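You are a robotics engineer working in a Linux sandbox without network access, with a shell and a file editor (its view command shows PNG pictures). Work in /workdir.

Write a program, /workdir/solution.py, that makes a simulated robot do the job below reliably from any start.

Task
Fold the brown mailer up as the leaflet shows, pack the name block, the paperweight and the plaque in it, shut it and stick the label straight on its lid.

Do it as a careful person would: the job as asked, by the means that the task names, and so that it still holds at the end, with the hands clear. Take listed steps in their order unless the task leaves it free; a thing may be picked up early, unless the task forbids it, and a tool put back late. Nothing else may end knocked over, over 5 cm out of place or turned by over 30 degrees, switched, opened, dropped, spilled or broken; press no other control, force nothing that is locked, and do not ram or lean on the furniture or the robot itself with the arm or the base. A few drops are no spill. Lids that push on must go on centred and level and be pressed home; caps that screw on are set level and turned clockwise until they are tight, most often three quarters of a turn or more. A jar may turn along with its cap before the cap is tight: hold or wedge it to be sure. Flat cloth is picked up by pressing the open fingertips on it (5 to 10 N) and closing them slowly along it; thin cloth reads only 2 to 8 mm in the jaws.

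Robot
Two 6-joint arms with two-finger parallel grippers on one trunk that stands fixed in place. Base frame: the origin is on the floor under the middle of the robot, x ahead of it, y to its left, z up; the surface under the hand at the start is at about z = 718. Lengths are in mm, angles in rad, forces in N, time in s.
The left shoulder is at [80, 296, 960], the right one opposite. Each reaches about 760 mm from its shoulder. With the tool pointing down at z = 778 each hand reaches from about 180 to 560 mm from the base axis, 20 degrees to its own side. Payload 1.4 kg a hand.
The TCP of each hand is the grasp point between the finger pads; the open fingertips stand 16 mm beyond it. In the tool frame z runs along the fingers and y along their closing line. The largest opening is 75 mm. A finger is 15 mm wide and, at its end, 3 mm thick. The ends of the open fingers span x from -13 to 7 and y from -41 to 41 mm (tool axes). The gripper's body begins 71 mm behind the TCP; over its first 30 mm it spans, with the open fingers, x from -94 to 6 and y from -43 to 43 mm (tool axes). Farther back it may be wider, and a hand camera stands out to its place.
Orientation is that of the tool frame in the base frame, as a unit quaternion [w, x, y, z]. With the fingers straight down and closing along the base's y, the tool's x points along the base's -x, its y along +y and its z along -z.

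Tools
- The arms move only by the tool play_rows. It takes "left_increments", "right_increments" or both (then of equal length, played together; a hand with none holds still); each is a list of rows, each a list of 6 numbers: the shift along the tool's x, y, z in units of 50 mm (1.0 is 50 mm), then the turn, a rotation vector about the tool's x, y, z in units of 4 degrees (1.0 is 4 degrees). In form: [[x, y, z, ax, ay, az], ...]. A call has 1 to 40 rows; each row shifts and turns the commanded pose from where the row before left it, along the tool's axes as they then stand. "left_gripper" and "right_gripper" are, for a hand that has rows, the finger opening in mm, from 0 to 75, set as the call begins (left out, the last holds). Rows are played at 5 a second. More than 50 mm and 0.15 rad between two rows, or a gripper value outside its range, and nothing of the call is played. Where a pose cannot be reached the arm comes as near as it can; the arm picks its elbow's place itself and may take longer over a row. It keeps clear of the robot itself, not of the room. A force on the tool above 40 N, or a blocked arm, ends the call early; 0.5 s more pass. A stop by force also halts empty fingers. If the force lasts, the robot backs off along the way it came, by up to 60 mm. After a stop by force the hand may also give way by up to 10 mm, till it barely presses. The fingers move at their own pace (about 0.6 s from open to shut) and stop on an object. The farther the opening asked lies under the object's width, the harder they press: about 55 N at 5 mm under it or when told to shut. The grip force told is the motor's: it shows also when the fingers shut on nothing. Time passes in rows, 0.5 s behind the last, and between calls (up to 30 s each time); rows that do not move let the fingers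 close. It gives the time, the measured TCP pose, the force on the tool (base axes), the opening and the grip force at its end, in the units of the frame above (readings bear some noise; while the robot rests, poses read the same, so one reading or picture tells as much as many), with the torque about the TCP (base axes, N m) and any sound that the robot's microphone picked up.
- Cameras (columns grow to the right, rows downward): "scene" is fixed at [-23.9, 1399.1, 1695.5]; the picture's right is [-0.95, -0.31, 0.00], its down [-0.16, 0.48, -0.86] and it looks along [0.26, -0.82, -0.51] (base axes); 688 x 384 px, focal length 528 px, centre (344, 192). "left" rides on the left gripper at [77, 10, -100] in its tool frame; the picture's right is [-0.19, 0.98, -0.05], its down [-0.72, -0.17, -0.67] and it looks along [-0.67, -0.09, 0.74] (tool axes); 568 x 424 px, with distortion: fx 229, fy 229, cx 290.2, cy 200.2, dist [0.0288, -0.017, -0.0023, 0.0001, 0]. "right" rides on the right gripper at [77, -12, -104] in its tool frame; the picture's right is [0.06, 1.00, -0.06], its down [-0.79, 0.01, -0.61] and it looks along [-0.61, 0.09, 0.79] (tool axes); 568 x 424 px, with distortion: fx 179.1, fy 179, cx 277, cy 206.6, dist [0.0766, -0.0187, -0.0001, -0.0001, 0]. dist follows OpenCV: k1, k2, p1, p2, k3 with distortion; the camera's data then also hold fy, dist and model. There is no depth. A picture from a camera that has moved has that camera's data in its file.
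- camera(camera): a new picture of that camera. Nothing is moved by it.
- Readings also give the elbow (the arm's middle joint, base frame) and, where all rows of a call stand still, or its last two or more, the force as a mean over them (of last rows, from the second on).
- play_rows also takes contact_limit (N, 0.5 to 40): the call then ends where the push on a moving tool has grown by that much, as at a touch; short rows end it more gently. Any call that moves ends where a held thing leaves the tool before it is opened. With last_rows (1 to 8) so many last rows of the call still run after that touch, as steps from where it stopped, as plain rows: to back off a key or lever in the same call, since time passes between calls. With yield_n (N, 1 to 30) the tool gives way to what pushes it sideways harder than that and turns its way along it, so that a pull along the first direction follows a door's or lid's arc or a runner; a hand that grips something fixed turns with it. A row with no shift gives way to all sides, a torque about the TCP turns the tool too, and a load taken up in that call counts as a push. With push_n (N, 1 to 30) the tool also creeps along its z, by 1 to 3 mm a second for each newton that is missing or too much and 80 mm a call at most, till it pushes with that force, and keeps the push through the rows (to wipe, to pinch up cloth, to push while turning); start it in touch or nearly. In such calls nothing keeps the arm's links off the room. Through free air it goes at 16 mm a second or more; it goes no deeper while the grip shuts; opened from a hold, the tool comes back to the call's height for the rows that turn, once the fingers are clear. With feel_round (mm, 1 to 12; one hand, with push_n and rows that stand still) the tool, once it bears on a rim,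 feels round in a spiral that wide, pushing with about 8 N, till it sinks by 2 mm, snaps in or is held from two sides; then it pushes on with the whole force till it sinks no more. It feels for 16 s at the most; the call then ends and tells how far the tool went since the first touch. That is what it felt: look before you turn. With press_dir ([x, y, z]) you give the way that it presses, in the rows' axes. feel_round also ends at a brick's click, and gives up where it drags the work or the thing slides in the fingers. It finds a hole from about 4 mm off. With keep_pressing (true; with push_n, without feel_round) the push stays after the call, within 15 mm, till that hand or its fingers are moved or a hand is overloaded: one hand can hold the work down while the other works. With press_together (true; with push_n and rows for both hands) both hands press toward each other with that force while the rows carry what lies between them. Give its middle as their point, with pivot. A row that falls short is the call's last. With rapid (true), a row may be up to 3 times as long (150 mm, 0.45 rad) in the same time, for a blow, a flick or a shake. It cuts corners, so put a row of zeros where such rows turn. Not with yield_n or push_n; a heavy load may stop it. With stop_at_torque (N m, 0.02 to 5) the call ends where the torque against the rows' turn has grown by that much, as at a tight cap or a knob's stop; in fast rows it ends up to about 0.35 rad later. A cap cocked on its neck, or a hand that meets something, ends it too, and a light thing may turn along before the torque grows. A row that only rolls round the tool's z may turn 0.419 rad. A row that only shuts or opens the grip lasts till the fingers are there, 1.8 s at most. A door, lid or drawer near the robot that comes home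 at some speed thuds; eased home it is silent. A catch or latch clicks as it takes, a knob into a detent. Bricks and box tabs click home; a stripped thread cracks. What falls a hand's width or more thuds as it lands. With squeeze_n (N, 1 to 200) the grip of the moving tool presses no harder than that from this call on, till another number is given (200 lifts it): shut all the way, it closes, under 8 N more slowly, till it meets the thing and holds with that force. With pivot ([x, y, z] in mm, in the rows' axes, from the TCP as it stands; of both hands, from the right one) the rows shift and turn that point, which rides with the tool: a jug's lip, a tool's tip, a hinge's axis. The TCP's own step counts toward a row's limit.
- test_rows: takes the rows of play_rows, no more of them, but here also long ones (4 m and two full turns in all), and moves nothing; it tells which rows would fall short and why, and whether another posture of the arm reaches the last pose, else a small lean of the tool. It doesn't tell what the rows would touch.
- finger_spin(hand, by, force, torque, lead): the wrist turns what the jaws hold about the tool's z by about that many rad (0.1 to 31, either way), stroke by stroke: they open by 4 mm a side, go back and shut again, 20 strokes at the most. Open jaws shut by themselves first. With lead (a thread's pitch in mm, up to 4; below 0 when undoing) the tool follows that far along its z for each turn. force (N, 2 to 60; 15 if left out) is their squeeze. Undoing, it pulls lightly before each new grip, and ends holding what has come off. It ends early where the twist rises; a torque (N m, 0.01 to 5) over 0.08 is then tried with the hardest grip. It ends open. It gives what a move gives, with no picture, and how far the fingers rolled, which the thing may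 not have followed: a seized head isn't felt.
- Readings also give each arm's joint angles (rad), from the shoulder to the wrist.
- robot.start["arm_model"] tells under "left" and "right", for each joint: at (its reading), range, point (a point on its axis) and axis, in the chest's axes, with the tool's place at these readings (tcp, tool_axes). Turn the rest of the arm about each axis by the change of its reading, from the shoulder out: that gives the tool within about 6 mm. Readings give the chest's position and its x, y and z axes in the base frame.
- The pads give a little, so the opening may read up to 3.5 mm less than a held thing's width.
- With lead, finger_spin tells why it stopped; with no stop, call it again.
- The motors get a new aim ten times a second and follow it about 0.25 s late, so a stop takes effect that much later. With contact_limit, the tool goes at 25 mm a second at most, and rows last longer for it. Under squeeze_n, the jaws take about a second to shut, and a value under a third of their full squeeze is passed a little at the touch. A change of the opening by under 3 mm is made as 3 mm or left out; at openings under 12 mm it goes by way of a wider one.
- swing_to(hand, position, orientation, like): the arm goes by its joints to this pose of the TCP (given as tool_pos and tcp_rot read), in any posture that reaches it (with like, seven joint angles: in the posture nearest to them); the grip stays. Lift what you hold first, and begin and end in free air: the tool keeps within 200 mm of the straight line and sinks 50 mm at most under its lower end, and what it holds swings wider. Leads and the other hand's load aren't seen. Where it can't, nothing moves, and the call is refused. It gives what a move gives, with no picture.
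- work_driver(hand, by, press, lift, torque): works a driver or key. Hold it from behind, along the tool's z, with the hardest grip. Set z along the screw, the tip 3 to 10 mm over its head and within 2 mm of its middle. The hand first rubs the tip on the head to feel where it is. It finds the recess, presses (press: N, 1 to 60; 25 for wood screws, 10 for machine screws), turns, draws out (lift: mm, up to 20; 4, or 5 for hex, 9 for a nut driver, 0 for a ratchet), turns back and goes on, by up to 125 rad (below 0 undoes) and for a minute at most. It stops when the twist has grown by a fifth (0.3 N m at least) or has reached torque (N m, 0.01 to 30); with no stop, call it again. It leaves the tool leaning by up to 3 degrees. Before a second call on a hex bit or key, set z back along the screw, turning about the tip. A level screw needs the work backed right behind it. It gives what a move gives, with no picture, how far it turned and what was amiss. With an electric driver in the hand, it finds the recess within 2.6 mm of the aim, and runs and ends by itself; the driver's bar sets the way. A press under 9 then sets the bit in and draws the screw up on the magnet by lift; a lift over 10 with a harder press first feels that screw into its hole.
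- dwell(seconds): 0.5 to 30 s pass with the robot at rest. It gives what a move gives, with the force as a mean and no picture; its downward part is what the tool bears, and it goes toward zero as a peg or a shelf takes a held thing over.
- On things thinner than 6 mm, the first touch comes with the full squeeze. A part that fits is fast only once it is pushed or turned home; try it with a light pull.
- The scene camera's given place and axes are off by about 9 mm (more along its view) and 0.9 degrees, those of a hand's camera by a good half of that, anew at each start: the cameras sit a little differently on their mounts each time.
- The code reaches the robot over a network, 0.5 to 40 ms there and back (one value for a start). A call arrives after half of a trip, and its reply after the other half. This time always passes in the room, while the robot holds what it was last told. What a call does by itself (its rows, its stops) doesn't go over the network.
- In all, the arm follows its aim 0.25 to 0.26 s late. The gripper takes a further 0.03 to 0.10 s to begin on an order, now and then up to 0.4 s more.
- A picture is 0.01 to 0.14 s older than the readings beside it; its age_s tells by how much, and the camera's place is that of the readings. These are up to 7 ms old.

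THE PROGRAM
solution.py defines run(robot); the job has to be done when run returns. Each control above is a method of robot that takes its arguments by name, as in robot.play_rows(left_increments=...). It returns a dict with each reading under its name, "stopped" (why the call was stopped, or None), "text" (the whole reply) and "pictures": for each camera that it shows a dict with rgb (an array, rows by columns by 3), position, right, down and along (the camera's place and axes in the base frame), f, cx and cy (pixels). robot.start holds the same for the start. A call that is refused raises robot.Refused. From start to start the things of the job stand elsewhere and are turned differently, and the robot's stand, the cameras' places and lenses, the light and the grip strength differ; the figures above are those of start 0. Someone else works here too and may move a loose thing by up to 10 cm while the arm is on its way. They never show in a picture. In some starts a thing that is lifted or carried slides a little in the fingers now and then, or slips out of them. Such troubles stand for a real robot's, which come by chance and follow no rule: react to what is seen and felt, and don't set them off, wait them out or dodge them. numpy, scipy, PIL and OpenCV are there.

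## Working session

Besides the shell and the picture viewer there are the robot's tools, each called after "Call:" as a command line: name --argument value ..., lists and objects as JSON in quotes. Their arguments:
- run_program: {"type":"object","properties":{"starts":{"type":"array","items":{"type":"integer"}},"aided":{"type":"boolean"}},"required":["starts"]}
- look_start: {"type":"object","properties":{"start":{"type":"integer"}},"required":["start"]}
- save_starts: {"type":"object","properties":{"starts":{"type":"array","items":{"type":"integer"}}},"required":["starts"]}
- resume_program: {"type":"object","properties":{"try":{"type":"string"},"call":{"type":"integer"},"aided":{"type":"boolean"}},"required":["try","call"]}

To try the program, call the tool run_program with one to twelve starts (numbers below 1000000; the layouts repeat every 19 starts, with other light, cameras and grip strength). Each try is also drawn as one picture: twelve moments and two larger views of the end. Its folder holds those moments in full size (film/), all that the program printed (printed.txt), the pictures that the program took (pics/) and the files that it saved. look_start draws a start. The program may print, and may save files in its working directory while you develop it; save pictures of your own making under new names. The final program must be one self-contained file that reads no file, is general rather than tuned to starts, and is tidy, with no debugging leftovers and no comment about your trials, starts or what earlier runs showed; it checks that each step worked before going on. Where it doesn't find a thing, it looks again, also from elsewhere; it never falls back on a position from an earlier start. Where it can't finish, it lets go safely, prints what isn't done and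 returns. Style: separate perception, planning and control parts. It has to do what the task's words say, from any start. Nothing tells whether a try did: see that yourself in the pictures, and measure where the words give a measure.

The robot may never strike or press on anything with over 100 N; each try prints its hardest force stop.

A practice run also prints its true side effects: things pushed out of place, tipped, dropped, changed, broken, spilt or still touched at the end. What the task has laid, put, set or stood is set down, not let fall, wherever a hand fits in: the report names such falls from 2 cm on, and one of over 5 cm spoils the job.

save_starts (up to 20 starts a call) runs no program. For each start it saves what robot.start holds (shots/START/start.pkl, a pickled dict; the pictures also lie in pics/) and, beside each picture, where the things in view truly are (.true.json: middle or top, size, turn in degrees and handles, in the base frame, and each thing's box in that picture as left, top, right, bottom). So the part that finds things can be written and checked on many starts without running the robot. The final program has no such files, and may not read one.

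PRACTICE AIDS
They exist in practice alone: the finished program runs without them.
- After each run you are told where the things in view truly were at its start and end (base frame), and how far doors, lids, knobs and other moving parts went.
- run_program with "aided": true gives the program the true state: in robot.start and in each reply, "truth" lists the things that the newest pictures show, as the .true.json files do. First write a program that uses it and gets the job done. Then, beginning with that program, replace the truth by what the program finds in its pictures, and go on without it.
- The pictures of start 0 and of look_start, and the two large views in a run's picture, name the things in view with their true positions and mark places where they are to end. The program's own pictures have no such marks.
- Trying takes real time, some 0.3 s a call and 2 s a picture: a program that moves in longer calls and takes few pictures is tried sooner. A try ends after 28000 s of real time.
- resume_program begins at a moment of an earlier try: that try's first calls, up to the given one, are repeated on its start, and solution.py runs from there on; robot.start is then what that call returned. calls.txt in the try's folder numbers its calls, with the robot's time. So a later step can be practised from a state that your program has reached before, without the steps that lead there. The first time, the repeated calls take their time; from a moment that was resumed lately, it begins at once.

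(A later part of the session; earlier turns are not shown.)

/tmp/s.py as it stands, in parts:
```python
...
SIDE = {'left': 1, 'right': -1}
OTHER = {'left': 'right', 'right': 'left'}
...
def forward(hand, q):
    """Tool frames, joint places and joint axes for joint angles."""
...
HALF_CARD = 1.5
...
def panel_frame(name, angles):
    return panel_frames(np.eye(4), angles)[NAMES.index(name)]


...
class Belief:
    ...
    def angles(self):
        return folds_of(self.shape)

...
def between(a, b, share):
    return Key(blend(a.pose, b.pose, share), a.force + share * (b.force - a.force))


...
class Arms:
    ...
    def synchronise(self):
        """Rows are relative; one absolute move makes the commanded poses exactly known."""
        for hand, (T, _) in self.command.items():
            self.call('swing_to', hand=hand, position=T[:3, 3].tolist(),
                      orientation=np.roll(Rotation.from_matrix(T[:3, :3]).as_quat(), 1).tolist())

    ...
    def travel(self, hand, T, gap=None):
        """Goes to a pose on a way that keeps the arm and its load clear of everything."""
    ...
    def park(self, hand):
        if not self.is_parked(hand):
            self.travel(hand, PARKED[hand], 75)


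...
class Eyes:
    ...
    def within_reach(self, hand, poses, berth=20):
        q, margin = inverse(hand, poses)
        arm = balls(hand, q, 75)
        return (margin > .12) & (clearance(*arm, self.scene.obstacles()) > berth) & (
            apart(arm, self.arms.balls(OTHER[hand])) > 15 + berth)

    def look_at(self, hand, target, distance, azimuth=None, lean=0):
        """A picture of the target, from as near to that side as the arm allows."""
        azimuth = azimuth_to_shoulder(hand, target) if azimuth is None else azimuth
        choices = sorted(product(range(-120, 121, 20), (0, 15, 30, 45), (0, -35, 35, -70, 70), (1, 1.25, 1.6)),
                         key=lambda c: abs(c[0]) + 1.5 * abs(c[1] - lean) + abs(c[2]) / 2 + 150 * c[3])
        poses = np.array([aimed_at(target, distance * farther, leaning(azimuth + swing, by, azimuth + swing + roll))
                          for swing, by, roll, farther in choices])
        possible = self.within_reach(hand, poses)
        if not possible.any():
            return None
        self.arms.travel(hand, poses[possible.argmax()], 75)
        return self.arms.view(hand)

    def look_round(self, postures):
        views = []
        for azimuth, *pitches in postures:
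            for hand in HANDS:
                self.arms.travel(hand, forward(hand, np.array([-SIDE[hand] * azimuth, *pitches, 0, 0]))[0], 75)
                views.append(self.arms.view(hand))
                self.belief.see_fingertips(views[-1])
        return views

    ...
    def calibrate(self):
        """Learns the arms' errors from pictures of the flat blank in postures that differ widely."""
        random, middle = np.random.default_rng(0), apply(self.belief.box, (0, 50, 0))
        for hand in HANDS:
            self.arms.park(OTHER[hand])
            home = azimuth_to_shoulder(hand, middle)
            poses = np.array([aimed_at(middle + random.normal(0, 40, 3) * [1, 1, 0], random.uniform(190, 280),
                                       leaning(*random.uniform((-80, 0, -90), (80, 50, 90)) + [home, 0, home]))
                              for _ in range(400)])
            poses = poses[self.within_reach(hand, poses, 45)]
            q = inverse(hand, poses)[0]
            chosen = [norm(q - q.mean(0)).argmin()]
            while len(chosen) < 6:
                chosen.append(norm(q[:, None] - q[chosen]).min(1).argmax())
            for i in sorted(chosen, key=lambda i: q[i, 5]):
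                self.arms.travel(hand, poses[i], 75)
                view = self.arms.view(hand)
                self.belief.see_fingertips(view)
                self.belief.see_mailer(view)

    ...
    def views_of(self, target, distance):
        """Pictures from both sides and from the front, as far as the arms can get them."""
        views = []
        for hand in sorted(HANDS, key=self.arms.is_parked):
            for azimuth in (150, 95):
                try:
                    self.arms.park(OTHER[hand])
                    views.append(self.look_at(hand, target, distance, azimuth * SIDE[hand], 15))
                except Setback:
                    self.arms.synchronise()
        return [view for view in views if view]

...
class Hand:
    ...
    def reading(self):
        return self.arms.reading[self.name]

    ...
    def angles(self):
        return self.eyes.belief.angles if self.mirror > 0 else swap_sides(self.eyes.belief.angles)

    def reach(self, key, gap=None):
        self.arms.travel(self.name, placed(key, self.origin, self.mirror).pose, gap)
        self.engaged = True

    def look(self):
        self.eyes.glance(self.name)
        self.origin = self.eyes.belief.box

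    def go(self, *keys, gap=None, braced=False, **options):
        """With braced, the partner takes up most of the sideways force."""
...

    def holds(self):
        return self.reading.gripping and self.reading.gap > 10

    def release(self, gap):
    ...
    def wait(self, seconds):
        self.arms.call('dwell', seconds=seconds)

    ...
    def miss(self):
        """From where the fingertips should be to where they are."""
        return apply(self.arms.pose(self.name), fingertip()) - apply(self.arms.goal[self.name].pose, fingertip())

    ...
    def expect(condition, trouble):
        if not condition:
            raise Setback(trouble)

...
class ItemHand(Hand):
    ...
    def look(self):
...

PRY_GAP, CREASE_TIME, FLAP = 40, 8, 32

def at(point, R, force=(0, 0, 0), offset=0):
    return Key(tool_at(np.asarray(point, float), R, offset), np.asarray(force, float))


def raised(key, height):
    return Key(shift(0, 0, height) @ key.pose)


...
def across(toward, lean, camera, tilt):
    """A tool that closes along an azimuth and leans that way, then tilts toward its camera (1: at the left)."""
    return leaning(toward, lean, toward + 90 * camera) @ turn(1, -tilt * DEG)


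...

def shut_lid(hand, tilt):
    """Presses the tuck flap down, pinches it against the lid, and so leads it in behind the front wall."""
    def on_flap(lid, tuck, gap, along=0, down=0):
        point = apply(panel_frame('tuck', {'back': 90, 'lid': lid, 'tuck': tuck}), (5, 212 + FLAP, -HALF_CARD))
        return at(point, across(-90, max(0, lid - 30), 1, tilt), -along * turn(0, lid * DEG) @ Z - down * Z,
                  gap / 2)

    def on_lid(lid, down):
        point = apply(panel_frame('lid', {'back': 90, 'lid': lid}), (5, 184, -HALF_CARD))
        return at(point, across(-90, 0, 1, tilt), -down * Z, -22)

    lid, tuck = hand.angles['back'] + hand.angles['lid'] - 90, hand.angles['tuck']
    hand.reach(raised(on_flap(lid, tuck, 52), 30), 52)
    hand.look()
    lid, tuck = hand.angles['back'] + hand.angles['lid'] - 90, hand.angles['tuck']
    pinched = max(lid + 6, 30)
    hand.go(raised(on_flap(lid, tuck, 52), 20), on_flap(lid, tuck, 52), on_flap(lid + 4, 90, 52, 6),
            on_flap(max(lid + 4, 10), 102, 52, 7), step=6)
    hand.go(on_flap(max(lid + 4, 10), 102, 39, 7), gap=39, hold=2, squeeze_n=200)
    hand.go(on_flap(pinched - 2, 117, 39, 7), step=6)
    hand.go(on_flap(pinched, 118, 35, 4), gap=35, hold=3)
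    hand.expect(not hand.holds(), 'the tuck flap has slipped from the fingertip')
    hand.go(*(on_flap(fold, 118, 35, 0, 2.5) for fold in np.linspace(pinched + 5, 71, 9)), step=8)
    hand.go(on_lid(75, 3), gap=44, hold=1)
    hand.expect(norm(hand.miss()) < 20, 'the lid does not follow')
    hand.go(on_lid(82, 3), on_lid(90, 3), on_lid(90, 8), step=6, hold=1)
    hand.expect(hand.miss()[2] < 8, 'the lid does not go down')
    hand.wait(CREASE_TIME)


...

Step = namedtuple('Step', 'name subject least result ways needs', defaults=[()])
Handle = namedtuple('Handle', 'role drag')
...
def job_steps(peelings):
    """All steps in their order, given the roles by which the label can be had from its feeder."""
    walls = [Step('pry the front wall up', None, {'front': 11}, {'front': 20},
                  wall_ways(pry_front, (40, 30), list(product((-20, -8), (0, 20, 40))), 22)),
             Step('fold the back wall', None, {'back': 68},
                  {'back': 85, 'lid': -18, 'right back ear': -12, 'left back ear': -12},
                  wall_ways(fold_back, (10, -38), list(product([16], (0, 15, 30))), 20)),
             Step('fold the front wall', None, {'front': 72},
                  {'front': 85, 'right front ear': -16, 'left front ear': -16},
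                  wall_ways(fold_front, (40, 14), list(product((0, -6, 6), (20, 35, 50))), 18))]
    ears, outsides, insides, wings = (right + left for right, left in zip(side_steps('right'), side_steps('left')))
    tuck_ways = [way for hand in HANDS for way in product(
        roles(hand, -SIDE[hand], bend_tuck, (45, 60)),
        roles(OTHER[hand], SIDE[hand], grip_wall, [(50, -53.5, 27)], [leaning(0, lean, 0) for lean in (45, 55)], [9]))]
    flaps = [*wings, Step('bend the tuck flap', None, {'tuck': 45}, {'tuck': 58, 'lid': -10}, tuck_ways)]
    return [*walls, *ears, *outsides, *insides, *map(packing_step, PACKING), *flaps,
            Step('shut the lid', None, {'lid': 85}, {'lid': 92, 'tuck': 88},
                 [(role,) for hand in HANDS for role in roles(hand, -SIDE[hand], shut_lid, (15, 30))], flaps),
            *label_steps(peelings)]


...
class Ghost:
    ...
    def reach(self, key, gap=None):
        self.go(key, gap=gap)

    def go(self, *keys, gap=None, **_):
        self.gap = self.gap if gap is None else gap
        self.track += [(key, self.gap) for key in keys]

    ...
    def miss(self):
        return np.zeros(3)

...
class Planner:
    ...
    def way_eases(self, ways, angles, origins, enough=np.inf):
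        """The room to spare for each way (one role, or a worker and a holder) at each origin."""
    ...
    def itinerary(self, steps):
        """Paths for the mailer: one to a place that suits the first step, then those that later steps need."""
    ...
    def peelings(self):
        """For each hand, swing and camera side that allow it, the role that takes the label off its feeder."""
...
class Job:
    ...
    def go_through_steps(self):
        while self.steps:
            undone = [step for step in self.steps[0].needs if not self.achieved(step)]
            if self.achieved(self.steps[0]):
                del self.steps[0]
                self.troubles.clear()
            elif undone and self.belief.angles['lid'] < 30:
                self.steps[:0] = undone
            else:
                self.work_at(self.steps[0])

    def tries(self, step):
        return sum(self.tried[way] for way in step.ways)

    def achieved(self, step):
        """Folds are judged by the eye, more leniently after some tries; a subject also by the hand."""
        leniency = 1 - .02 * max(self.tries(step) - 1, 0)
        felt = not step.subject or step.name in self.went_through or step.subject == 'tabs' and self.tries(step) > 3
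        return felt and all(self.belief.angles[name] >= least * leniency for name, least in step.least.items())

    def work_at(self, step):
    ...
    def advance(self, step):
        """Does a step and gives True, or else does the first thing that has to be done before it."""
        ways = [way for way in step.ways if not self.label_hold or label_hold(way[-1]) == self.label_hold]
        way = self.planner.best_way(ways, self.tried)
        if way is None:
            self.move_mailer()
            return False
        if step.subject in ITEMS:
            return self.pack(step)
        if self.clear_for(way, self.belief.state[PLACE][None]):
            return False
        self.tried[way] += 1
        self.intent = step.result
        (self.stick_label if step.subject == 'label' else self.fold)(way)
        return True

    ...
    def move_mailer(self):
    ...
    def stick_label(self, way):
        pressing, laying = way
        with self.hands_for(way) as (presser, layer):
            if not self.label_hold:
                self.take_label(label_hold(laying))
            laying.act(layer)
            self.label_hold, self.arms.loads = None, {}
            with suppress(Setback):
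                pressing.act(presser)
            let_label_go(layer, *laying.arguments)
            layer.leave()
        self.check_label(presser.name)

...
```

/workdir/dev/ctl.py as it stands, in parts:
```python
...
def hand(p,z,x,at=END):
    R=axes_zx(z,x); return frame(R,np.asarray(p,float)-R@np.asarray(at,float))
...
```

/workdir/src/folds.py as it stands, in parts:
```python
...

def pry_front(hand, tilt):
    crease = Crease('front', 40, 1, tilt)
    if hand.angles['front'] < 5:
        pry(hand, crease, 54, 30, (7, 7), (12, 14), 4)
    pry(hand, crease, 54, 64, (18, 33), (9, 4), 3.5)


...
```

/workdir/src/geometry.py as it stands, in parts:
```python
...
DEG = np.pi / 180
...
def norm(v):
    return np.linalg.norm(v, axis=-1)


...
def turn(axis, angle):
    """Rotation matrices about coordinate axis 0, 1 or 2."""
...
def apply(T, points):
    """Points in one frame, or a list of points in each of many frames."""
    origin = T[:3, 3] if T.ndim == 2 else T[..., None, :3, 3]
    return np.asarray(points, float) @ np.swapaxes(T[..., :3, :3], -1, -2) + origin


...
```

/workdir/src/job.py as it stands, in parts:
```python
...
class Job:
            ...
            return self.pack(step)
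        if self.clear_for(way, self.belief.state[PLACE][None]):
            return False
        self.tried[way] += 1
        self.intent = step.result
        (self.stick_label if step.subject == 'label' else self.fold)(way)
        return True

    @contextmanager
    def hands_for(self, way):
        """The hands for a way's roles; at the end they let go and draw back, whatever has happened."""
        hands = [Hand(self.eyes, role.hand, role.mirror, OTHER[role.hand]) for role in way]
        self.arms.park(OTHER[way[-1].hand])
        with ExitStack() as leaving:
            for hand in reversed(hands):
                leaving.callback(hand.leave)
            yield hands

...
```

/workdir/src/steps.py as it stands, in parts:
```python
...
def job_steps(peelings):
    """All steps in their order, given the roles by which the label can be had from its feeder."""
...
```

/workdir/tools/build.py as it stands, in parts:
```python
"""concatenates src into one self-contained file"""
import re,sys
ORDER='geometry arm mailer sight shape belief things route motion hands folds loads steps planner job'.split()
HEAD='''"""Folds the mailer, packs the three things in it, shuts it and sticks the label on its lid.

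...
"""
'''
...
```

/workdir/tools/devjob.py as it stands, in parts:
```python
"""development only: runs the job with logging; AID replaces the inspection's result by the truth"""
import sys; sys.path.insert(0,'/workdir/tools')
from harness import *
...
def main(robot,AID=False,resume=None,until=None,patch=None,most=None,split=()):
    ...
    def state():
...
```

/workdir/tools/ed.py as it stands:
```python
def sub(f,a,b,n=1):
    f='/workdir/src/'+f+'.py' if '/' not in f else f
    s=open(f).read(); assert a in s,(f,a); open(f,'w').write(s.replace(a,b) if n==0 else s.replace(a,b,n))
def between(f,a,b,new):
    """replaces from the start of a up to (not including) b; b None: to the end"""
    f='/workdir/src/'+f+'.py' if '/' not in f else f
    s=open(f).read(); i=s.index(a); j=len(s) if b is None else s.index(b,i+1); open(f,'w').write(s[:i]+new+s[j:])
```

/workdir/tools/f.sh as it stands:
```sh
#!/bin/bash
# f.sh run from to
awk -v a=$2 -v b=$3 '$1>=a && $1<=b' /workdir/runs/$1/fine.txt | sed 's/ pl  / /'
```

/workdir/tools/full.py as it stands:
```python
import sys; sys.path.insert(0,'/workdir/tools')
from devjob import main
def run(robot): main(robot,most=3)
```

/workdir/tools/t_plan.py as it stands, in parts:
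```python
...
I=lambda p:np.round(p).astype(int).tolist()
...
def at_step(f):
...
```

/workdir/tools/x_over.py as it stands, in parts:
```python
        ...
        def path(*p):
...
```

```bash
cd /workdir && for r in runs/12[789]_start*; do n=$(grep "pry_front\[" $r/log.txt | head -1 | awk '{print $2}'); [ -n "$n" ] && (echo -n "${r:14} $(grep -c "pry_front\[" $r/log.txt) $(grep "pry_front\[" $r/log.txt | head -1 | awk '{print $3,$4,$9}' | sed 's/pry_front//') $(grep -B30 -m1 "pry_front\[" $r/log.txt | grep -E '^=|^survey' | tail -1 | grep -oE '\[[^]]*\]' | head -1)"; awk -v n=$n '$1>n && $1<n+22' $r/fine.txt | grep -E " f-?[0-9]" | head -2 | sed -E 's/^[0-9]* pl //; s/ F\[[^]]*\] g0//; s/g4[01](\/[0-9]*)?//' | cut -c1-90 | tr '\n' '|'; echo); done; tools/f.sh 129_start73 208 232 | cut -c1-130 | grep " f"
```

```text
58 1 l+1 [0] r0 [393,72,-146] l[38,-81,11] d[-3,4,0] F[-1,-13,-4]  r[42,27,-2] d[1,-4,-4] f9| l[38,-75,29] d[-2,4,1] F[0,-14,0]  r[42,26,-2] d[1,-4,-4] f30|
63 1 l+1 [0] r1 [413,161,-162] l[38,-80,11] d[-1,4,2] F[-2,-9,-4]  r[43,30,-3] d[3,-2,-5] f10| l[38,-75,26] d[-1,3,-1] F[0,-12,-1]  r[43,29,-3] d[4,-2,-5] f27|
64 1 l+1 [0] r0 [394,45,-142] l[39,-80,14] d[-1,5,3] F[-1,-14,-4]  r[40,26,-1] d[1,-4,-3] f12| l[39,-75,29] d[-1,4,0] F[1,-14,-1]  r[40,25,-2] d[0,-4,-4] f28|
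67 1 l+1 [0] r0 [411,65,-166] l[37,-81,10] d[-2,3,0] F[1,-13,-3]  r[43,28,-2] d[4,-2,-4] f9| l[37,-76,27] d[-2,3,0] F[0,-13,0]  r[43,27,-2] d[4,-3,-4] f28|
68 1 l+1 [0] r0 [410,32,-159] l[40,-82,12] d[-1,4,1] F[2,-13,-3]  r[43,25,-3] d[2,-4,-4] f10| l[40,-76,30] d[-1,4,1] F[1,-15,0]  r[43,25,-3] d[2,-4,-4] f29|
70 1 r+1 [0] r0 [347,196,-26] l[40,26,-2] d[0,-3,-4] r[36,-82,11] d[-4,4,1] F[0,-14,-3]  f8| l[40,26,-2] d[0,-2,-4] r[36,-78,27] d[-5,3,-1] F[0,-14,0]  f26|
76 1 l+1 [0] r1 [410,83,-137] l[40,-81,12] d[0,4,2] F[2,-12,-5]  r[46,24,-2] d[5,-6,-4] f11| l[40,-74,31] d[0,5,3] F[0,-14,1]  r[46,24,-2] d[5,-6,-4] f31|
78 1 r+1 [0] r0 [346,165,-51] l[41,28,-2] d[1,-2,-5] r[40,-81,11] d[0,4,1] F[-3,-8,-3]  f9| l[40,28,-3] d[0,-2,-5] r[40,-77,25] d[0,3,-2] F[1,-13,-2]  f25|
79 1 r-1 [0] r0 [435,-40,-28] l[-41,24,-2] d[-1,-6,-4] r[-40,-81,13] d[0,4,3] F[0,-11,-3]  f11| l[-41,24,-2] d[-1,-6,-4] r[-40,-76,27] d[0,4,-1] F[-2,-14,-1]  f27|
80 1 r-1 [0] r0 [394,113,-13] l[-41,25,0] d[-1,-4,-2] r[-44,-81,14] d[-1,5,3] F[3,-5,-3]  f11| l[-41,25,0] d[0,-4,-2] r[-44,-76,29] d[-2,5,1] F[1,-13,0]  f28|
81 1 l+1 [0] r1 [424,35,-129] l[42,-80,15] d[2,6,5] F[-1,-7,-3]  r[45,24,-3] d[5,-6,-5] f13| l[43,-74,30] d[3,5,3] F[0,-17,1]  r[45,24,-2] d[5,-7,-4] f30|
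84 1 l+1 [0] r0 [458,58,168] l[38,-81,10] d[-2,4,1] F[0,-11,-3]  r[41,29,-2] d[1,-1,-4] f9| l[39,-76,26] d[-2,4,-1] F[0,-12,-1]  r[42,28,-2] d[2,-2,-4] f27|
69 1 l+1 [0] r0 [511,172,162] l[38,-81,9] d[-2,4,0] F[-6,-13,-3]  r[47,34,-6] d[7,4,-8] f8| l[38,-76,23] d[-2,4,-5] F[-4,-16,-1]  r[47,33,-5] d[7,3,-7] f23|
71 2 l-1 [0] r2 [410,15,-104] l[-39,-81,14] d[1,9,4] F[0,-11,-4]  r[-30,-10,-2] d[10,-35,-4] f10| l[-23,-22,47] d[18,65,19] F[1,-1,-2]  r[-29,-14,-1] d[11,-37,-4] f0 x417 y13|
72 1 l+1 [15] r0 [473,-41,144] l[39,-80,10] d[0,5,-1] F[-5,-11,-3]  r[42,32,-2] d[2,2,-3] f7| l[41,-75,25] d[1,5,-3] F[-7,-15,-1]  r[42,32,-2] d[2,2,-3] f24|
73 3 r+1 [0] r2 [401,-133,-79]
74 1 r-1 [0] r0 [451,-50,-25] l[-42,25,-3] d[-2,-5,-4] r[-40,-81,13] d[0,4,3] F[3,-8,-4]  f10| l[-42,24,-2] d[-2,-6,-4] r[-40,-75,28] d[0,4,1] F[0,-13,0]  f28|
75 1 r+1 [30] r0 [326,-6,-51] l[41,25,-3] d[1,-4,-5] r[40,-81,12] d[0,4,0] F[0,-13,-4]  f8| l[41,25,-3] d[0,-5,-5] r[41,-77,28] d[1,3,-1] F[-1,-16,-2]  f26|
97 1 r+1 [0] r0 [346,165,-51] l[41,27,-2] d[1,-3,-5] r[40,-81,11] d[0,4,1] F[1,-14,-3]  f9| l[41,26,-2] d[1,-4,-5] r[41,-76,27] d[1,3,-1] F[2,-15,0]  f27|
216 l[35,17,-5] d[-5,-11,-8] F[0,8,23] g0 r[40,-82,14] d[1,6,2] F[1,-12,-4] g41/6 f10
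217 l[34,17,-5] d[-7,-15,-7] F[4,9,23] g0 r[47,-2,51] d[6,75,21] F[-1,1,-3] g40 f0 x372
231 l[34,19,-5] d[-9,-13,-8] F[4,7,23] g0 r[46,-84,18] d[4,1,-2] F[1,-5,-5] g41/4 f8
232 l[34,20,-5] d[-9,-11,-8] F[0,2,24] g0 r[46,-44,71] d[3,15,9] F[1,2,-2] g40 f-0
```

```bash
cd /workdir && cat > /tmp/e.py <<'EOF'
import sys; sys.path.insert(0,'/workdir/tools')
from ed import *
sub('hands',"""    def look_at(self, hand""",'''    def view_from(self, hand, pose):
        """A picture from a pose, or from as far as the hand gets on its way there."""
        try:
            if not self.within_reach(hand, pose):
                self.arms.park(OTHER[hand])
            self.arms.travel(hand, pose, 75)
        except Setback:
            self.arms.synchronise()
        return self.arms.view(hand)

    def look_at(self, hand''')
sub('hands',"""        if not possible.any():
            return None
        self.arms.travel(hand, poses[possible.argmax()], 75)
        return self.arms.view(hand)
""","""        return self.view_from(hand, poses[possible.argmax()]) if possible.any() else None
""")
sub('hands',"""                self.arms.travel(hand, forward(hand, np.array([-SIDE[hand] * azimuth, *pitches, 0, 0]))[0], 75)
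                views.append(self.arms.view(hand))
""","""                views.append(self.view_from(hand, forward(hand, np.array([-SIDE[hand] * azimuth, *pitches, 0, 0]))[0]))
""")
sub('hands',"""                self.arms.travel(hand, poses[i], 75)
                view = self.arms.view(hand)
""","""                view = self.view_from(hand, poses[i])
""")
between('hands',"""            for azimuth in (150, 95):
                try:""","        return [view for view in views if view]","""            with suppress(Setback):
                self.arms.park(OTHER[hand])
            views += [self.look_at(hand, target, distance, azimuth * SIDE[hand], 15) for azimuth in (150, 95)]
""")
sub('hands',"""    def holds(self):
        return self.reading.gripping and self.reading.gap > 10
""","""    def holds(self, least=10):
        return self.reading.gripping and self.reading.gap > least
""")
between('folds',"def shut_lid",None,'''def on_lid_edge(lid, down, tilt):
    point = apply(panel_frame('lid', {'back': 90, 'lid': lid}), (5, 184, -HALF_CARD))
    return at(point, across(-90, 0, 1, tilt), -down * Z, -22)


def lead_tuck_in(hand, tilt):
    """Presses the tuck flap down, pinches it against the lid, and so leads it in behind the front wall."""
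    def key(lid, tuck, gap, along=0, down=0):
        point = apply(panel_frame('tuck', {'back': 90, 'lid': lid, 'tuck': tuck}), (5, 244, -HALF_CARD))
        return at(point, across(-90, max(0, lid - 30), 1, tilt), -along * turn(0, lid * DEG) @ Z - down * Z,
                  gap / 2)

    def folds():
        return hand.angles['back'] + hand.angles['lid'] - 90, hand.angles['tuck']

    hand.reach(raised(key(*folds(), 52), 30), 52)
    hand.look()
    lid, tuck = folds()
    upright = max(lid + 4, 3)
    hand.go(raised(key(lid, tuck, 52), 20), key(lid, tuck, 52), key(lid + 2, 90, 52, 6), key(upright, 102, 52, 7),
            step=6)
    hand.go(key(upright, 108, 35, 7), gap=35, hold=3, squeeze_n=200)
    hand.go(key(upright + 3, 118, 35, 7), key(max(upright + 4, 30), 119, 35, 4), step=5, hold=1)
    hand.expect(not hand.holds(39.5), 'the tuck flap has slipped from the fingertip')
    hand.go(*(key(fold, 118, 35, 0, 2.5) for fold in np.linspace(max(upright + 8, 35), 71, 9)), step=8)
    hand.go(on_lid_edge(75, 3, tilt), gap=44, hold=1)
    hand.expect(norm(hand.miss()) < 20, 'the lid does not follow')


def shut_lid(hand, tilt):
    if hand.angles['lid'] < TUCKED_IN:
        lead_tuck_in(hand, tilt)
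    else:
        hand.reach(raised(on_lid_edge(75, 0, tilt), 25), 44)
        hand.look()
    hand.go(*(on_lid_edge(lid, down, tilt) for lid, down in ((82, 3), (90, 3), (90, 8))), step=6, hold=1)
    hand.expect(hand.miss()[2] < 8, 'the lid does not go down')
    hand.wait(CREASE_TIME)
''')
sub('folds',"PRY_GAP, CREASE_TIME, FLAP = 40, 8, 32","PRY_GAP, CREASE_TIME, TUCKED_IN = 40, 8, 70")
sub('steps',"'name subject least result ways needs', defaults=[()])","'name subject least result ways needs most', defaults=[(), {}])")
sub('steps',"{'tuck': 58, 'lid': -10}, tuck_ways)]","{'tuck': 58, 'lid': -10}, tuck_ways,\n                          most={'lid': 36})]")
sub('steps',"list(product((-20, -8), (0, 20, 40))), 22)","list(product((-20, -8), (0, 20))), 22)")
sub('job',"""            elif undone and self.belief.angles['lid'] < 30:
                self.steps[:0] = undone
""","""            elif undone and self.belief.angles['lid'] < TUCKED_IN:
                self.steps.insert(0, undone[-1])
""")
sub('job',"""        return felt and all(self.belief.angles[name] >= least * leniency for name, least in step.least.items())
""","""        return (felt and all(self.belief.angles[name] >= least * leniency for name, least in step.least.items())
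                and all(self.belief.angles[name] * leniency <= most for name, most in step.most.items()))
""")
sub('job',"""        if way is None:
            self.move_mailer()""","""        if way is None or step.least and self.tries(step) >= 2 and step.name not in self.used_handles:
            self.move_mailer()""")
EOF
python /tmp/e.py; python tools/build.py /tmp/s.py; cat src/route.py | sed -n 6,60p; grep -n "def clearance" -A14 src/geometry.py;  grep -n "def apart" -A6 src/geometry.py; grep -n "def resample" -A8 src/geometry.py
```

```text
2641 lines; long: 2 dups: []


def joint_distance(a, b):
    return norm((a - b) * JOINT_LEVER)


def resample(points, lengths, step):
    """Evenly spaced points along a path whose legs have these lengths."""
    along = np.r_[0, np.cumsum(lengths)]
    stops = np.linspace(0, along[-1], int(along[-1] / step) + 2)
    return np.stack([np.interp(stops, along, column) for column in np.transpose(points)], 1)


def find_route(start, goal, room, berth):
    """Joint angles from start to goal that keep room(q) at the berth, by growing two random trees."""
    random = np.random.default_rng(0)
    at_start, at_goal = room(np.array([start, goal])) - 2

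    def roomy(q):
        near_ends = np.minimum(at_start + joint_distance(q, start) / 10, at_goal + joint_distance(q, goal) / 10)
        return (room(q) >= np.minimum(berth, near_ends)).all()

    def free(a, b):
        q = np.linspace(a, b, int(joint_distance(a, b) / 10) + 2)
        return roomy(q[::5]) and roomy(q)

    def nearest(branches, q):
        return branches[joint_distance(np.array([branch[-1] for branch in branches]), q).argmin()]

    def shortened(path):
        for _ in range(40):
            i, j = np.sort(random.choice(len(path) - 1, 2, replace=False))
            a, b = (path[k] + random.random() * (path[k + 1] - path[k]) for k in (i, j))
            if free(a, b):
                path = path[:i + 1] + [a, b] + path[j + 1:]

    if free(start, goal):
        return np.array([start, goal])
    trees = [[start]], [[goal]]
    for i in range(1500):
        aim = start + random.random() * (goal - start) + random.normal(size=6) * (60 + i / 2) / JOINT_LEVER
        aim = np.clip(aim, LIMITS[0] + .08, LIMITS[1] - .08)
        branch = nearest(trees[i % 2], aim)
        q = branch[-1] + (aim - branch[-1]) * min(1, 100 / joint_distance(aim, branch[-1]))
        if free(branch[-1], q):
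            trees[i % 2].append(branch + [q])
            other = nearest(trees[1 - i % 2], q)
            if free(q, other[-1]):
                return shortened((branch + [q] + other[::-1])[::-1 if i % 2 else 1])
    return None
119:def clearance(centres, radii, solids):
120-    """The least distance between sets of balls and some cuboids."""
121-    least = np.full(centres.shape[:-2], 1e3)
122-    for T, half in solids:
123-        out = abs((centres - T[:3, 3]) @ T[:3, :3]) - half
124-        least = np.minimum(least, (norm(np.maximum(out, 0)) + np.minimum(out.max(-1), 0) - radii).min(-1))
125-    return least
126-
127-
128-def apart(first, second):
129-    """The least distance between two sets of balls."""
130-    (a, a_radii), (b, b_radii) = first, second
131-    square = dot(a, a)[..., :, None] + dot(b, b)[..., None, :] - 2 * a @ np.swapaxes(b, -1, -2)
132-    return (np.sqrt(np.maximum(square, 0)) - a_radii[:, None] - b_radii).min((-1, -2))
128:def apart(first, second):
129-    """The least distance between two sets of balls."""
130-    (a, a_radii), (b, b_radii) = first, second
131-    square = dot(a, a)[..., :, None] + dot(b, b)[..., None, :] - 2 * a @ np.swapaxes(b, -1, -2)
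132-    return (np.sqrt(np.maximum(square, 0)) - a_radii[:, None] - b_radii).min((-1, -2))
```

```bash
cd /workdir && cat > solution.py <<'EOF'
import sys; sys.path.insert(0,'/workdir/tools')
from devjob import *
def run(robot): main(robot,resume='129_start97/at1046',most=4,split=('lead_tuck_in',))
EOF
grep -n "job.steps=job_steps" tools/devjob.py | cut -c1-160
```

```text
87:            job.peelings=job.planner.peelings(); job.steps=job_steps(job.peelings)[-n-(int(resume[:3])<108):]
```

Call:
resume_program --try "129_start97" --call 1046 --aided true

```text
start 97: the program ran to its end; ended at 3237 s after 364 calls; force stops 1, the hardest at 40 N; side effects: none; picture: runs/130_start97/film.png
truly, at the start (base frame, mm): brown mailer middle [346.0, 165.0, 723.0], turned -51.0 degrees; name block middle [196.0, 552.0, 731.0], turned 126.0 degrees; brown mailer inside top [349.0, 167.0, 725.0], turned -51.0 degrees; paperweight middle [304.0, 385.0, 730.0], turned -175.0 degrees; plaque middle [305.0, 564.0, 730.0], turned 176.0 degrees; label middle [355.0, -132.0, 797.0], turned -42.0 degrees; brown mailer right front ear middle [351.0, 30.0, 723.0], turned to -0.0 degrees (shut 90.0, open 0.0); label feeder middle [384.0, -100.0, 759.0], turned -42.0 degrees; brown mailer front wall middle [283.0, 114.0, 723.0], turned to 0.0 degrees (shut 90.0, open 0.0); brown mailer right outer wall middle [418.0, 74.0, 723.0], turned to -0.0 degrees (shut 90.0, open 0.0); brown mailer right wall top middle [437.0, 50.0, 723.0], turned to 0.0 degrees (shut 90.0, open 0.0); brown mailer right inner wall middle [456.0, 26.0, 723.0], turned to 0.0 degrees (shut 90.0, open 0.0); brown mailer left lid wing middle [412.0, 341.0, 723.0], turned to 0.0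 degrees (shut 90.0, open 0.0); brown mailer left front ear middle [216.0, 200.0, 723.0], turned to -0.0 degrees (shut 90.0, open 0.0); brown mailer left back ear middle [341.0, 299.0, 723.0], turned to 0.0 degrees (shut 90.0, open 0.0); brown mailer left inner wall middle [236.0, 303.0, 723.0], turned to 0.0 degrees (shut 90.0, open 0.0)
truly, at the end (base frame, mm): label middle [358.0, 165.0, 778.0], turned -77.0 degrees; brown mailer left wall top middle [338.0, 266.0, 778.0], turned to 87.2 degrees (shut 90.0, open 0.0); brown mailer left lid wing middle [341.0, 257.0, 756.0], turned to 93.2 degrees (shut 90.0, open 0.0); brown mailer left outer wall middle [338.0, 269.0, 751.0], turned to 89.5 degrees (shut 90.0, open 0.0); brown mailer left inner wall middle [339.0, 262.0, 752.0], turned to 92.0 degrees (shut 90.0, open 0.0); brown mailer lid middle [356.0, 182.0, 776.0], turned to 91.5 degrees (shut 90.0, open 0.0); brown mailer front wall middle [303.0, 171.0, 750.0], turned to 89.4 degrees (shut 90.0, open 0.0); brown mailer back wall middle [407.0, 193.0, 751.0], turned to 91.1 degrees (shut 90.0, open 0.0); brown mailer right wall top middle [373.0, 99.0, 779.0], turned to 80.6 degrees (shut 90.0, open 0.0); brown mailer right lid wing middle [371.0, 108.0, 756.0], turned to 94.0 degrees (shut 90.0, open 0.0); brown mailer right inner wall middle [372.0, 102.0, 752.0], turned to 98.6 degrees (shut 90.0, open 0.0); label feeder middle [384.0, -100.0, 759.0], turned -42.0 degrees; brown mailer right outer wall middle [373.0, 96.0, 751.0], turned to 89.6 degrees (shut 90.0, open 0.0)
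truly, parts that move: brown mailer right front ear turns from 90 (shut) to 0 (open) degrees: -0 at the start, -24.5 to 150.3 on the way, 89.5 at the end; brown mailer front wall turns from 90 (shut) to 0 (open) degrees: 0 at the start, 0 to 145 on the way, 89.4 at the end; brown mailer right outer wall turns from 90 (shut) to 0 (open) degrees: -0 at the start, -0.2 to 92.7 on the way, 89.6 at the end; brown mailer right wall top turns from 90 (shut) to 0 (open) degrees: 0 at the start, -0.1 to 104.6 on the way, 80.6 at the end; brown mailer right inner wall turns from 90 (shut) to 0 (open) degrees: 0 at the start, -0.1 to 111 on the way, 98.6 at the end; brown mailer left lid wing turns from 90 (shut) to 0 (open) degrees: 0 at the start, -0.2 to 157.3 on the way, 93.2 at the end; brown mailer left front ear turns from 90 (shut) to 0 (open) degrees: -0 at the start, -24.5 to 153.8 on the way, 89.5 at the end; brown mailer left back ear turns from 90 (shut) to 0 (open) degrees: 0 at the start, -49.7 to 145.3 on the way, 89.5 at the end
```

```bash
cd /workdir && grep -v "^glance" runs/130_start97/log.txt | cut -c1-120; tools/f.sh 130_start97 1049 1066 | cut -c1-100
```

```text
STEP 20 shut the lid @ 1046
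fold 1046 l-1 shut_lid[30] r1
= 1078 t2540 [373,120,-100] b91 l91 t88 err[-2,1,0,0] rt+9
STEP 21 stick the label on @ 1078
move 1078 l-1 pin[19, 75] r4 [0,0,55] [360,160,-60] 14/14
= 1099 t2591 [348,179,-85] err[-1,1,1,0] rt+9
move 1099 r+1 pin[19, 75] r5 [0,0,55] [360,180,-60] 9/9
!! 1107 the mailer is stuck @ advance:69 move_mailer:104 drag:218 expect:246
= 1118 t2625 [356,187,-83] err[-2,1,0,0] rt+9
move 1118 l-1 pin[19, 75] r1 [0,0,55] [360,180,-60] 8/8
= 1137 t2660 [354,185,-81] err[-2,2,0,0] rt+9
move 1137 l+1 pin[19, 75] r2 [0,0,55] [360,180,-60] 8/8
= 1157 t2704 [354,184,-81] err[-2,2,0,0] rw-5 rt+9
move 1157 l-1 pin[19, 75] r2 [0,0,55] [360,180,-60] 8/8
= 1177 t2748 [354,183,-81] err[-2,2,1,0] rw-7 rt+9
move 1177 l-1 pin[19, 75] r0 [0,0,55] [360,180,-60] 8/8
= 1197 t2791 [354,184,-81] err[-2,2,1,0] rw-7 rt+9
move 1197 l+1 pin[19, 75] r1 [0,0,55] [360,180,-60] 8/8
= 1217 t2838 [354,184,-81] err[-2,2,1,0] rw-7 rt+9
move 1217 l-1 pin[19, 75] r3 [0,0,55] [360,180,-60] 8/8
= 1237 t2884 [354,184,-81] err[-1,2,1,1] rw-8 rt+9
move 1237 l+1 pin[19, 75] r5 [0,0,55] [360,180,-60] 8/8
= 1257 t2930 [355,184,-81] err[-2,1,1,1] rw-8 rt+9
move 1257 l-1 pin[19, 75] r4 [0,0,55] [360,180,-60] 8/8
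= 1277 t2972 [354,184,-81] err[-2,1,1,1] rw-7 rt+9
move 1277 r+1 pin[19, 75] r5 [0,0,55] [360,180,-60] 8/8
= 1296 t3006 [355,185,-81] err[-2,1,1,1] rw-5 rt+9
move 1296 l-1 pin[19, 75] r1 [0,0,55] [360,180,-60] 8/8
= 1315 t3040 [354,185,-80] err[-2,2,0,1] rw-7 rt+9
move 1315 l+1 pin[19, 75] r2 [0,0,55] [360,180,-60] 8/8
= 1335 t3083 [355,181,-79] err[-2,1,1,1] rw-8 rt+9 lw+5
label 1335 l+1 press_label[] r0 + r+1 lay_label[45, -1, 42] r8.7
label 1337 [1,-6,3,2]
label 1360 [-3,0,1,0]
= 1371 t3162 [356,182,-78] err[-3,1,0,1] rw-8 rt+9
STEP 22 press the label down @ 1371
fold 1371 l+1 smooth_label[] r0
= 1409 t3230 [356,182,-78] err[-2,1,0,1] rw-8 rt+9
END 20 21 m m !1107 the mailer is stuck m m m m m m m m m m m 22 DONE [356,182,-78] f89 b91 l92 t88 rfe90 rbe90 rw94 ro9
1049 l[-7,91,210] d[1,-2,1] F[-1,-6,-1] g52
1051 l[-5,95,199] d[3,1,0] F[1,3,1] g52
1052 l[-5,96,180] d[3,2,1] F[0,3,1] g52
1053 l[-6,71,161] d[2,-9,-4] F[0,-3,3] g52 l-8 t94
1054 l[-6,36,148] d[1,-8,-4] F[1,3,6] g52 l13 t104
1055 l[-6,28,145] d[1,-9,-3] F[0,2,6] g35 t111
1056 l[-6,23,139] d[1,-11,-3] F[-1,-1,6] g35 l19 t118
1057 l[-5,-1,118] d[2,-3,0] F[0,0,3] g35/2 l34
1058 l[-6,-12,108] d[1,-5,-1] F[0,3,2] g35 l43 t116
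1059 l[-6,-20,97] d[0,-5,-2] F[1,1,2] g35/2 l52
1060 l[-6,-26,85] d[1,-5,-2] F[1,1,2] g35 l60
1061 l[-6,-30,72] d[0,-5,-3] F[0,-1,4] g36/3 l69 t114
1062 l[-6,-31,65] d[0,-5,-3] F[-1,-1,3] g36/2 l74
1063 l[-7,-35,77] d[-1,5,0] F[0,-1,3] g45 t101
1064 l[-7,-38,55] d[-1,5,-2] F[-1,-2,6] g45 l91 t88
1065 dw 
1066 l[-6,-39,56] d[1,4,-1] F[1,0,-1] g45
```

```bash
cd /workdir && cat > /tmp/e.py <<'EOF'
import sys; sys.path.insert(0,'/workdir/tools')
from ed import *
sub('job',"""        if way is None or step.least and self.tries(step) >= 2 and step.name not in self.used_handles:
""","""        if way is None or step.name not in self.used_handles and self.better_elsewhere(step):
""")
sub('job',"""    @contextmanager
""",'''    def better_elsewhere(self, step):
        """So is a fold that has failed twice; and, as a shut mailer is hard to move, shutting far from the label."""
        if step.result.get('lid', 0) > TUCKED_IN:
            shut = {**self.belief.angles, **step.result}
            if self.planner.way_eases(self.steps[1].ways, shut, self.belief.box[None]).max() < 10:
                return True
        return bool(step.least) and self.tries(step) >= 2

    @contextmanager
''')
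EOF
python /tmp/e.py; cat tools/t_plan.py
```

```text
import sys,os; sys.path.insert(0,'/workdir/tools')
from viz import *
from planner import *
def scene(run):
    f=f'/tmp/scene_{run}.pkl'
    if os.path.exists(f): return pickle.load(open(f,'rb'))
    V=[load(f) for f in obs(run)[:19]]; sc=Scene(V[18].b); sc.find_fixtures(V[:8],0); [sc.find_item(n,V[:8]) for n in ITEMS]; pickle.dump(sc,open(f,'wb')); return sc
PX=lambda p:np.c_[(700-p[:,1])/3.5,(900-p[:,0])/3.5].astype(np.int32)
def poly(im,S,c):
    for T,h in S: cv2.polylines(im,[cv2.convexHull(PX(apply(T,grid(*[(-1,1)]*3).reshape(-1,3)*h)))],True,c)
def base(sc):
    im=np.full((240,400,3),255,np.uint8); cv2.polylines(im,[PX(sc.table)],True,(0,0,0)); poly(im,sc.fixtures()+sc.item_solids(),(90,90,90)); return im
I=lambda p:np.round(p).astype(int).tolist()
if __name__=='__main__':
  ims=[]
  for run in ((SURVEYS+['082_start46'])[int(sys.argv[1])::2] if len(sys.argv[1])==1 else [r for r in SURVEYS if r[-2:] in sys.argv[1:]]):
    sc=scene(run); b=sc.belief; P=Planner(sc); pe=P.peelings(); S=job_steps(pe); im=base(sc); t=time.time(); o=run[4:]+f' peel{len(pe)}'; cols=iter([(255,0,0),(0,160,0),(0,0,255),(200,0,200)]*5)
    def dots(c):
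        for p in PX(apply(b.box,folded(panel_frames(np.eye(4),b.angles),EDGE_PANEL,EDGE_POINT)[EDGE_BEYOND<0])): im[p[1]:p[1]+1,p[0]:p[0]+1]=c
    def park(n,later,paths):
        global o
        pk=P.best_parking(n,later,paths or [b.state[PLACE][None]])
        if pk is None:
            o+=f' ({n[:3]} blocked)'
            for m in sorted(sc.items,key=lambda m:norm((sc.items[m]-sc.items[n])[:2]))[1:]:
                k=P.best_parking(m,opts(packing_step(m).ways),paths or [b.state[PLACE][None]])
                if k: sc.items[m]=k[2]
                pk=P.best_parking(n,later,paths or [b.state[PLACE][None]])
                if pk: break
            else: raise Setback('unreachable')
        sc.items[n]=pk[2]; o+=f' {n[:2]}'; poly(im,sc.item_solids(),(0,200,200))
    opts=lambda ways:[r for r, in ways]
    dots((200,150,0))
    try:
      for i,s in enumerate(S):
        for k in range(5):
            w=P.best_way(s.ways,Counter())
            if w: break
            paths=P.itinerary(S[i:]); nn,h,part=P.best_handle(paths[0],Counter(),{}); h=handles(b.angles)[nn]
            for n in P.items_in_the_way([h.role],part): park(n,opts(packing_step(n).ways),paths)
            o+=f' |{i}:{I(part[-1])}'; b.state[PLACE]=part[-1]; dots(next(cols))
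        if s.subject in ITEMS:
            e=P.way_eases(s.ways,b.angles,b.box[None])[:,0]; op=opts([w for w,x in zip(s.ways,e) if x>0])
            if not P.best_pick(s.subject,op): o+=' re'; park(s.subject,op,[]); assert P.best_pick(s.subject,op)
            del sc.items[s.subject]
        else:
            for n in P.items_in_the_way(w,b.state[PLACE][None]): o+=f' s{i}'; park(n,opts(packing_step(n).ways),P.itinerary(S[i:]))
        if s.subject=='label': o+=f' L{w[1].arguments}'
        for n,a in s.result.items(): b.state[FOLDS[HINGES.index(n)]]=a
    except Setback as e: o+=' !!'+str(e)
    print(o.replace(', ',','),round(time.time()-t),flush=True); ims.append(im)
  pickle.dump(ims,open(f'/tmp/ims{sys.argv[1]}.pkl','wb'))
def why(P,role,ang,place,h=None,solids=None):
    o=level(place,P.belief.box[2,3] if h is None else h); out=[]
    for key,gap in rehearse(role,ang):
        T,f=placed(key,o,role.mirror); q,m=inverse(role.hand,T); c,r=balls(role.hand,q,gap); d=clearance(c[:,None],r[:,None],solids or P.scene.fixtures())
        j=np.minimum(q-LIMITS[0],LIMITS[1]-q)
        if m<.1 or d.min()<12: out.append(f'{I(apply(key.pose,fingertip()))} m{m:.2f} j{j.argmin() if j.min()<=m else "S"} c{d.min():.0f} b{d.argmin()}')
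    return out
def at_step(f):
    st,cov,scv,av,n,D0,tr,k=pickle.load(open('/workdir/runs/'+f+'.pkl','rb')); b=Belief(); b.state,b.covariance=st,cov; sc=Scene(b); vars(sc).update(scv); return Planner(sc)
```

```bash
cd /workdir && export OMP_NUM_THREADS=1 && cat > /tmp/t.py <<'EOF'
import sys; sys.path.insert(0,'/workdir/tools')
from t_plan import *
import re
for run in sorted(glob.glob('/workdir/runs/12[789]_start*'))[int(sys.argv[1])::2]:
    m=re.search(r'^STEP 20 .* (\d+)$',open(run+'/log.txt').read(),re.M)
    if not m: continue
    P=at_step(run.split('/')[-1]+'/at'+m[1]); b=P.belief; S=job_steps(P.peelings())[-3:]; shut={**b.angles,**S[0].result}
    e=P.way_eases(S[1].ways,shut,b.box[None]).max(); o=''
    if e<12: o=[I(p[-1]) for p in P.itinerary(S)]; r0=P.known_maps[S[0].name][1]; r1=P.known_maps[S[1].name][1]; o=(o,((r0<12)&(r1<12)).sum())
    print(run[-11:],I(b.state[PLACE]),round(e),o,flush=True)
EOF
python /tmp/t.py 0 & python /tmp/t.py 1; wait
```

```text
127_start63 [427, -4, -71] 20 
127_start58 [412, -40, -70] 20 
127_start67 [424, -4, -70] 20 
127_start64 [430, 22, -62] 20 
128_start78 [484, 102, -60] 20 
127_start68 [386, -63, -82] 20 
128_start80 [366, -40, -80] 20 
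128_start76 [364, 79, -91] 20 
128_start84 [372, -36, 290] 20 
128_start79 [433, 43, -61] 20 
129_start69 [444, 78, 302] 20 
128_start81 [406, -16, -70] 20 
129_start72 [367, -33, 289] 20 
129_start71 [386, -18, -70] 20 
129_start74 [411, -14, -70] 20 
129_start75 [371, 82, -91] 20 
129_start97 [381, 121, -100] -29 ([[380, 180, -60]], np.int64(765))
```

```bash
cd /workdir && cp tools/full.py solution.py && python tools/build.py /tmp/s.py
```

```text
2649 lines; long: 2 dups: []
```

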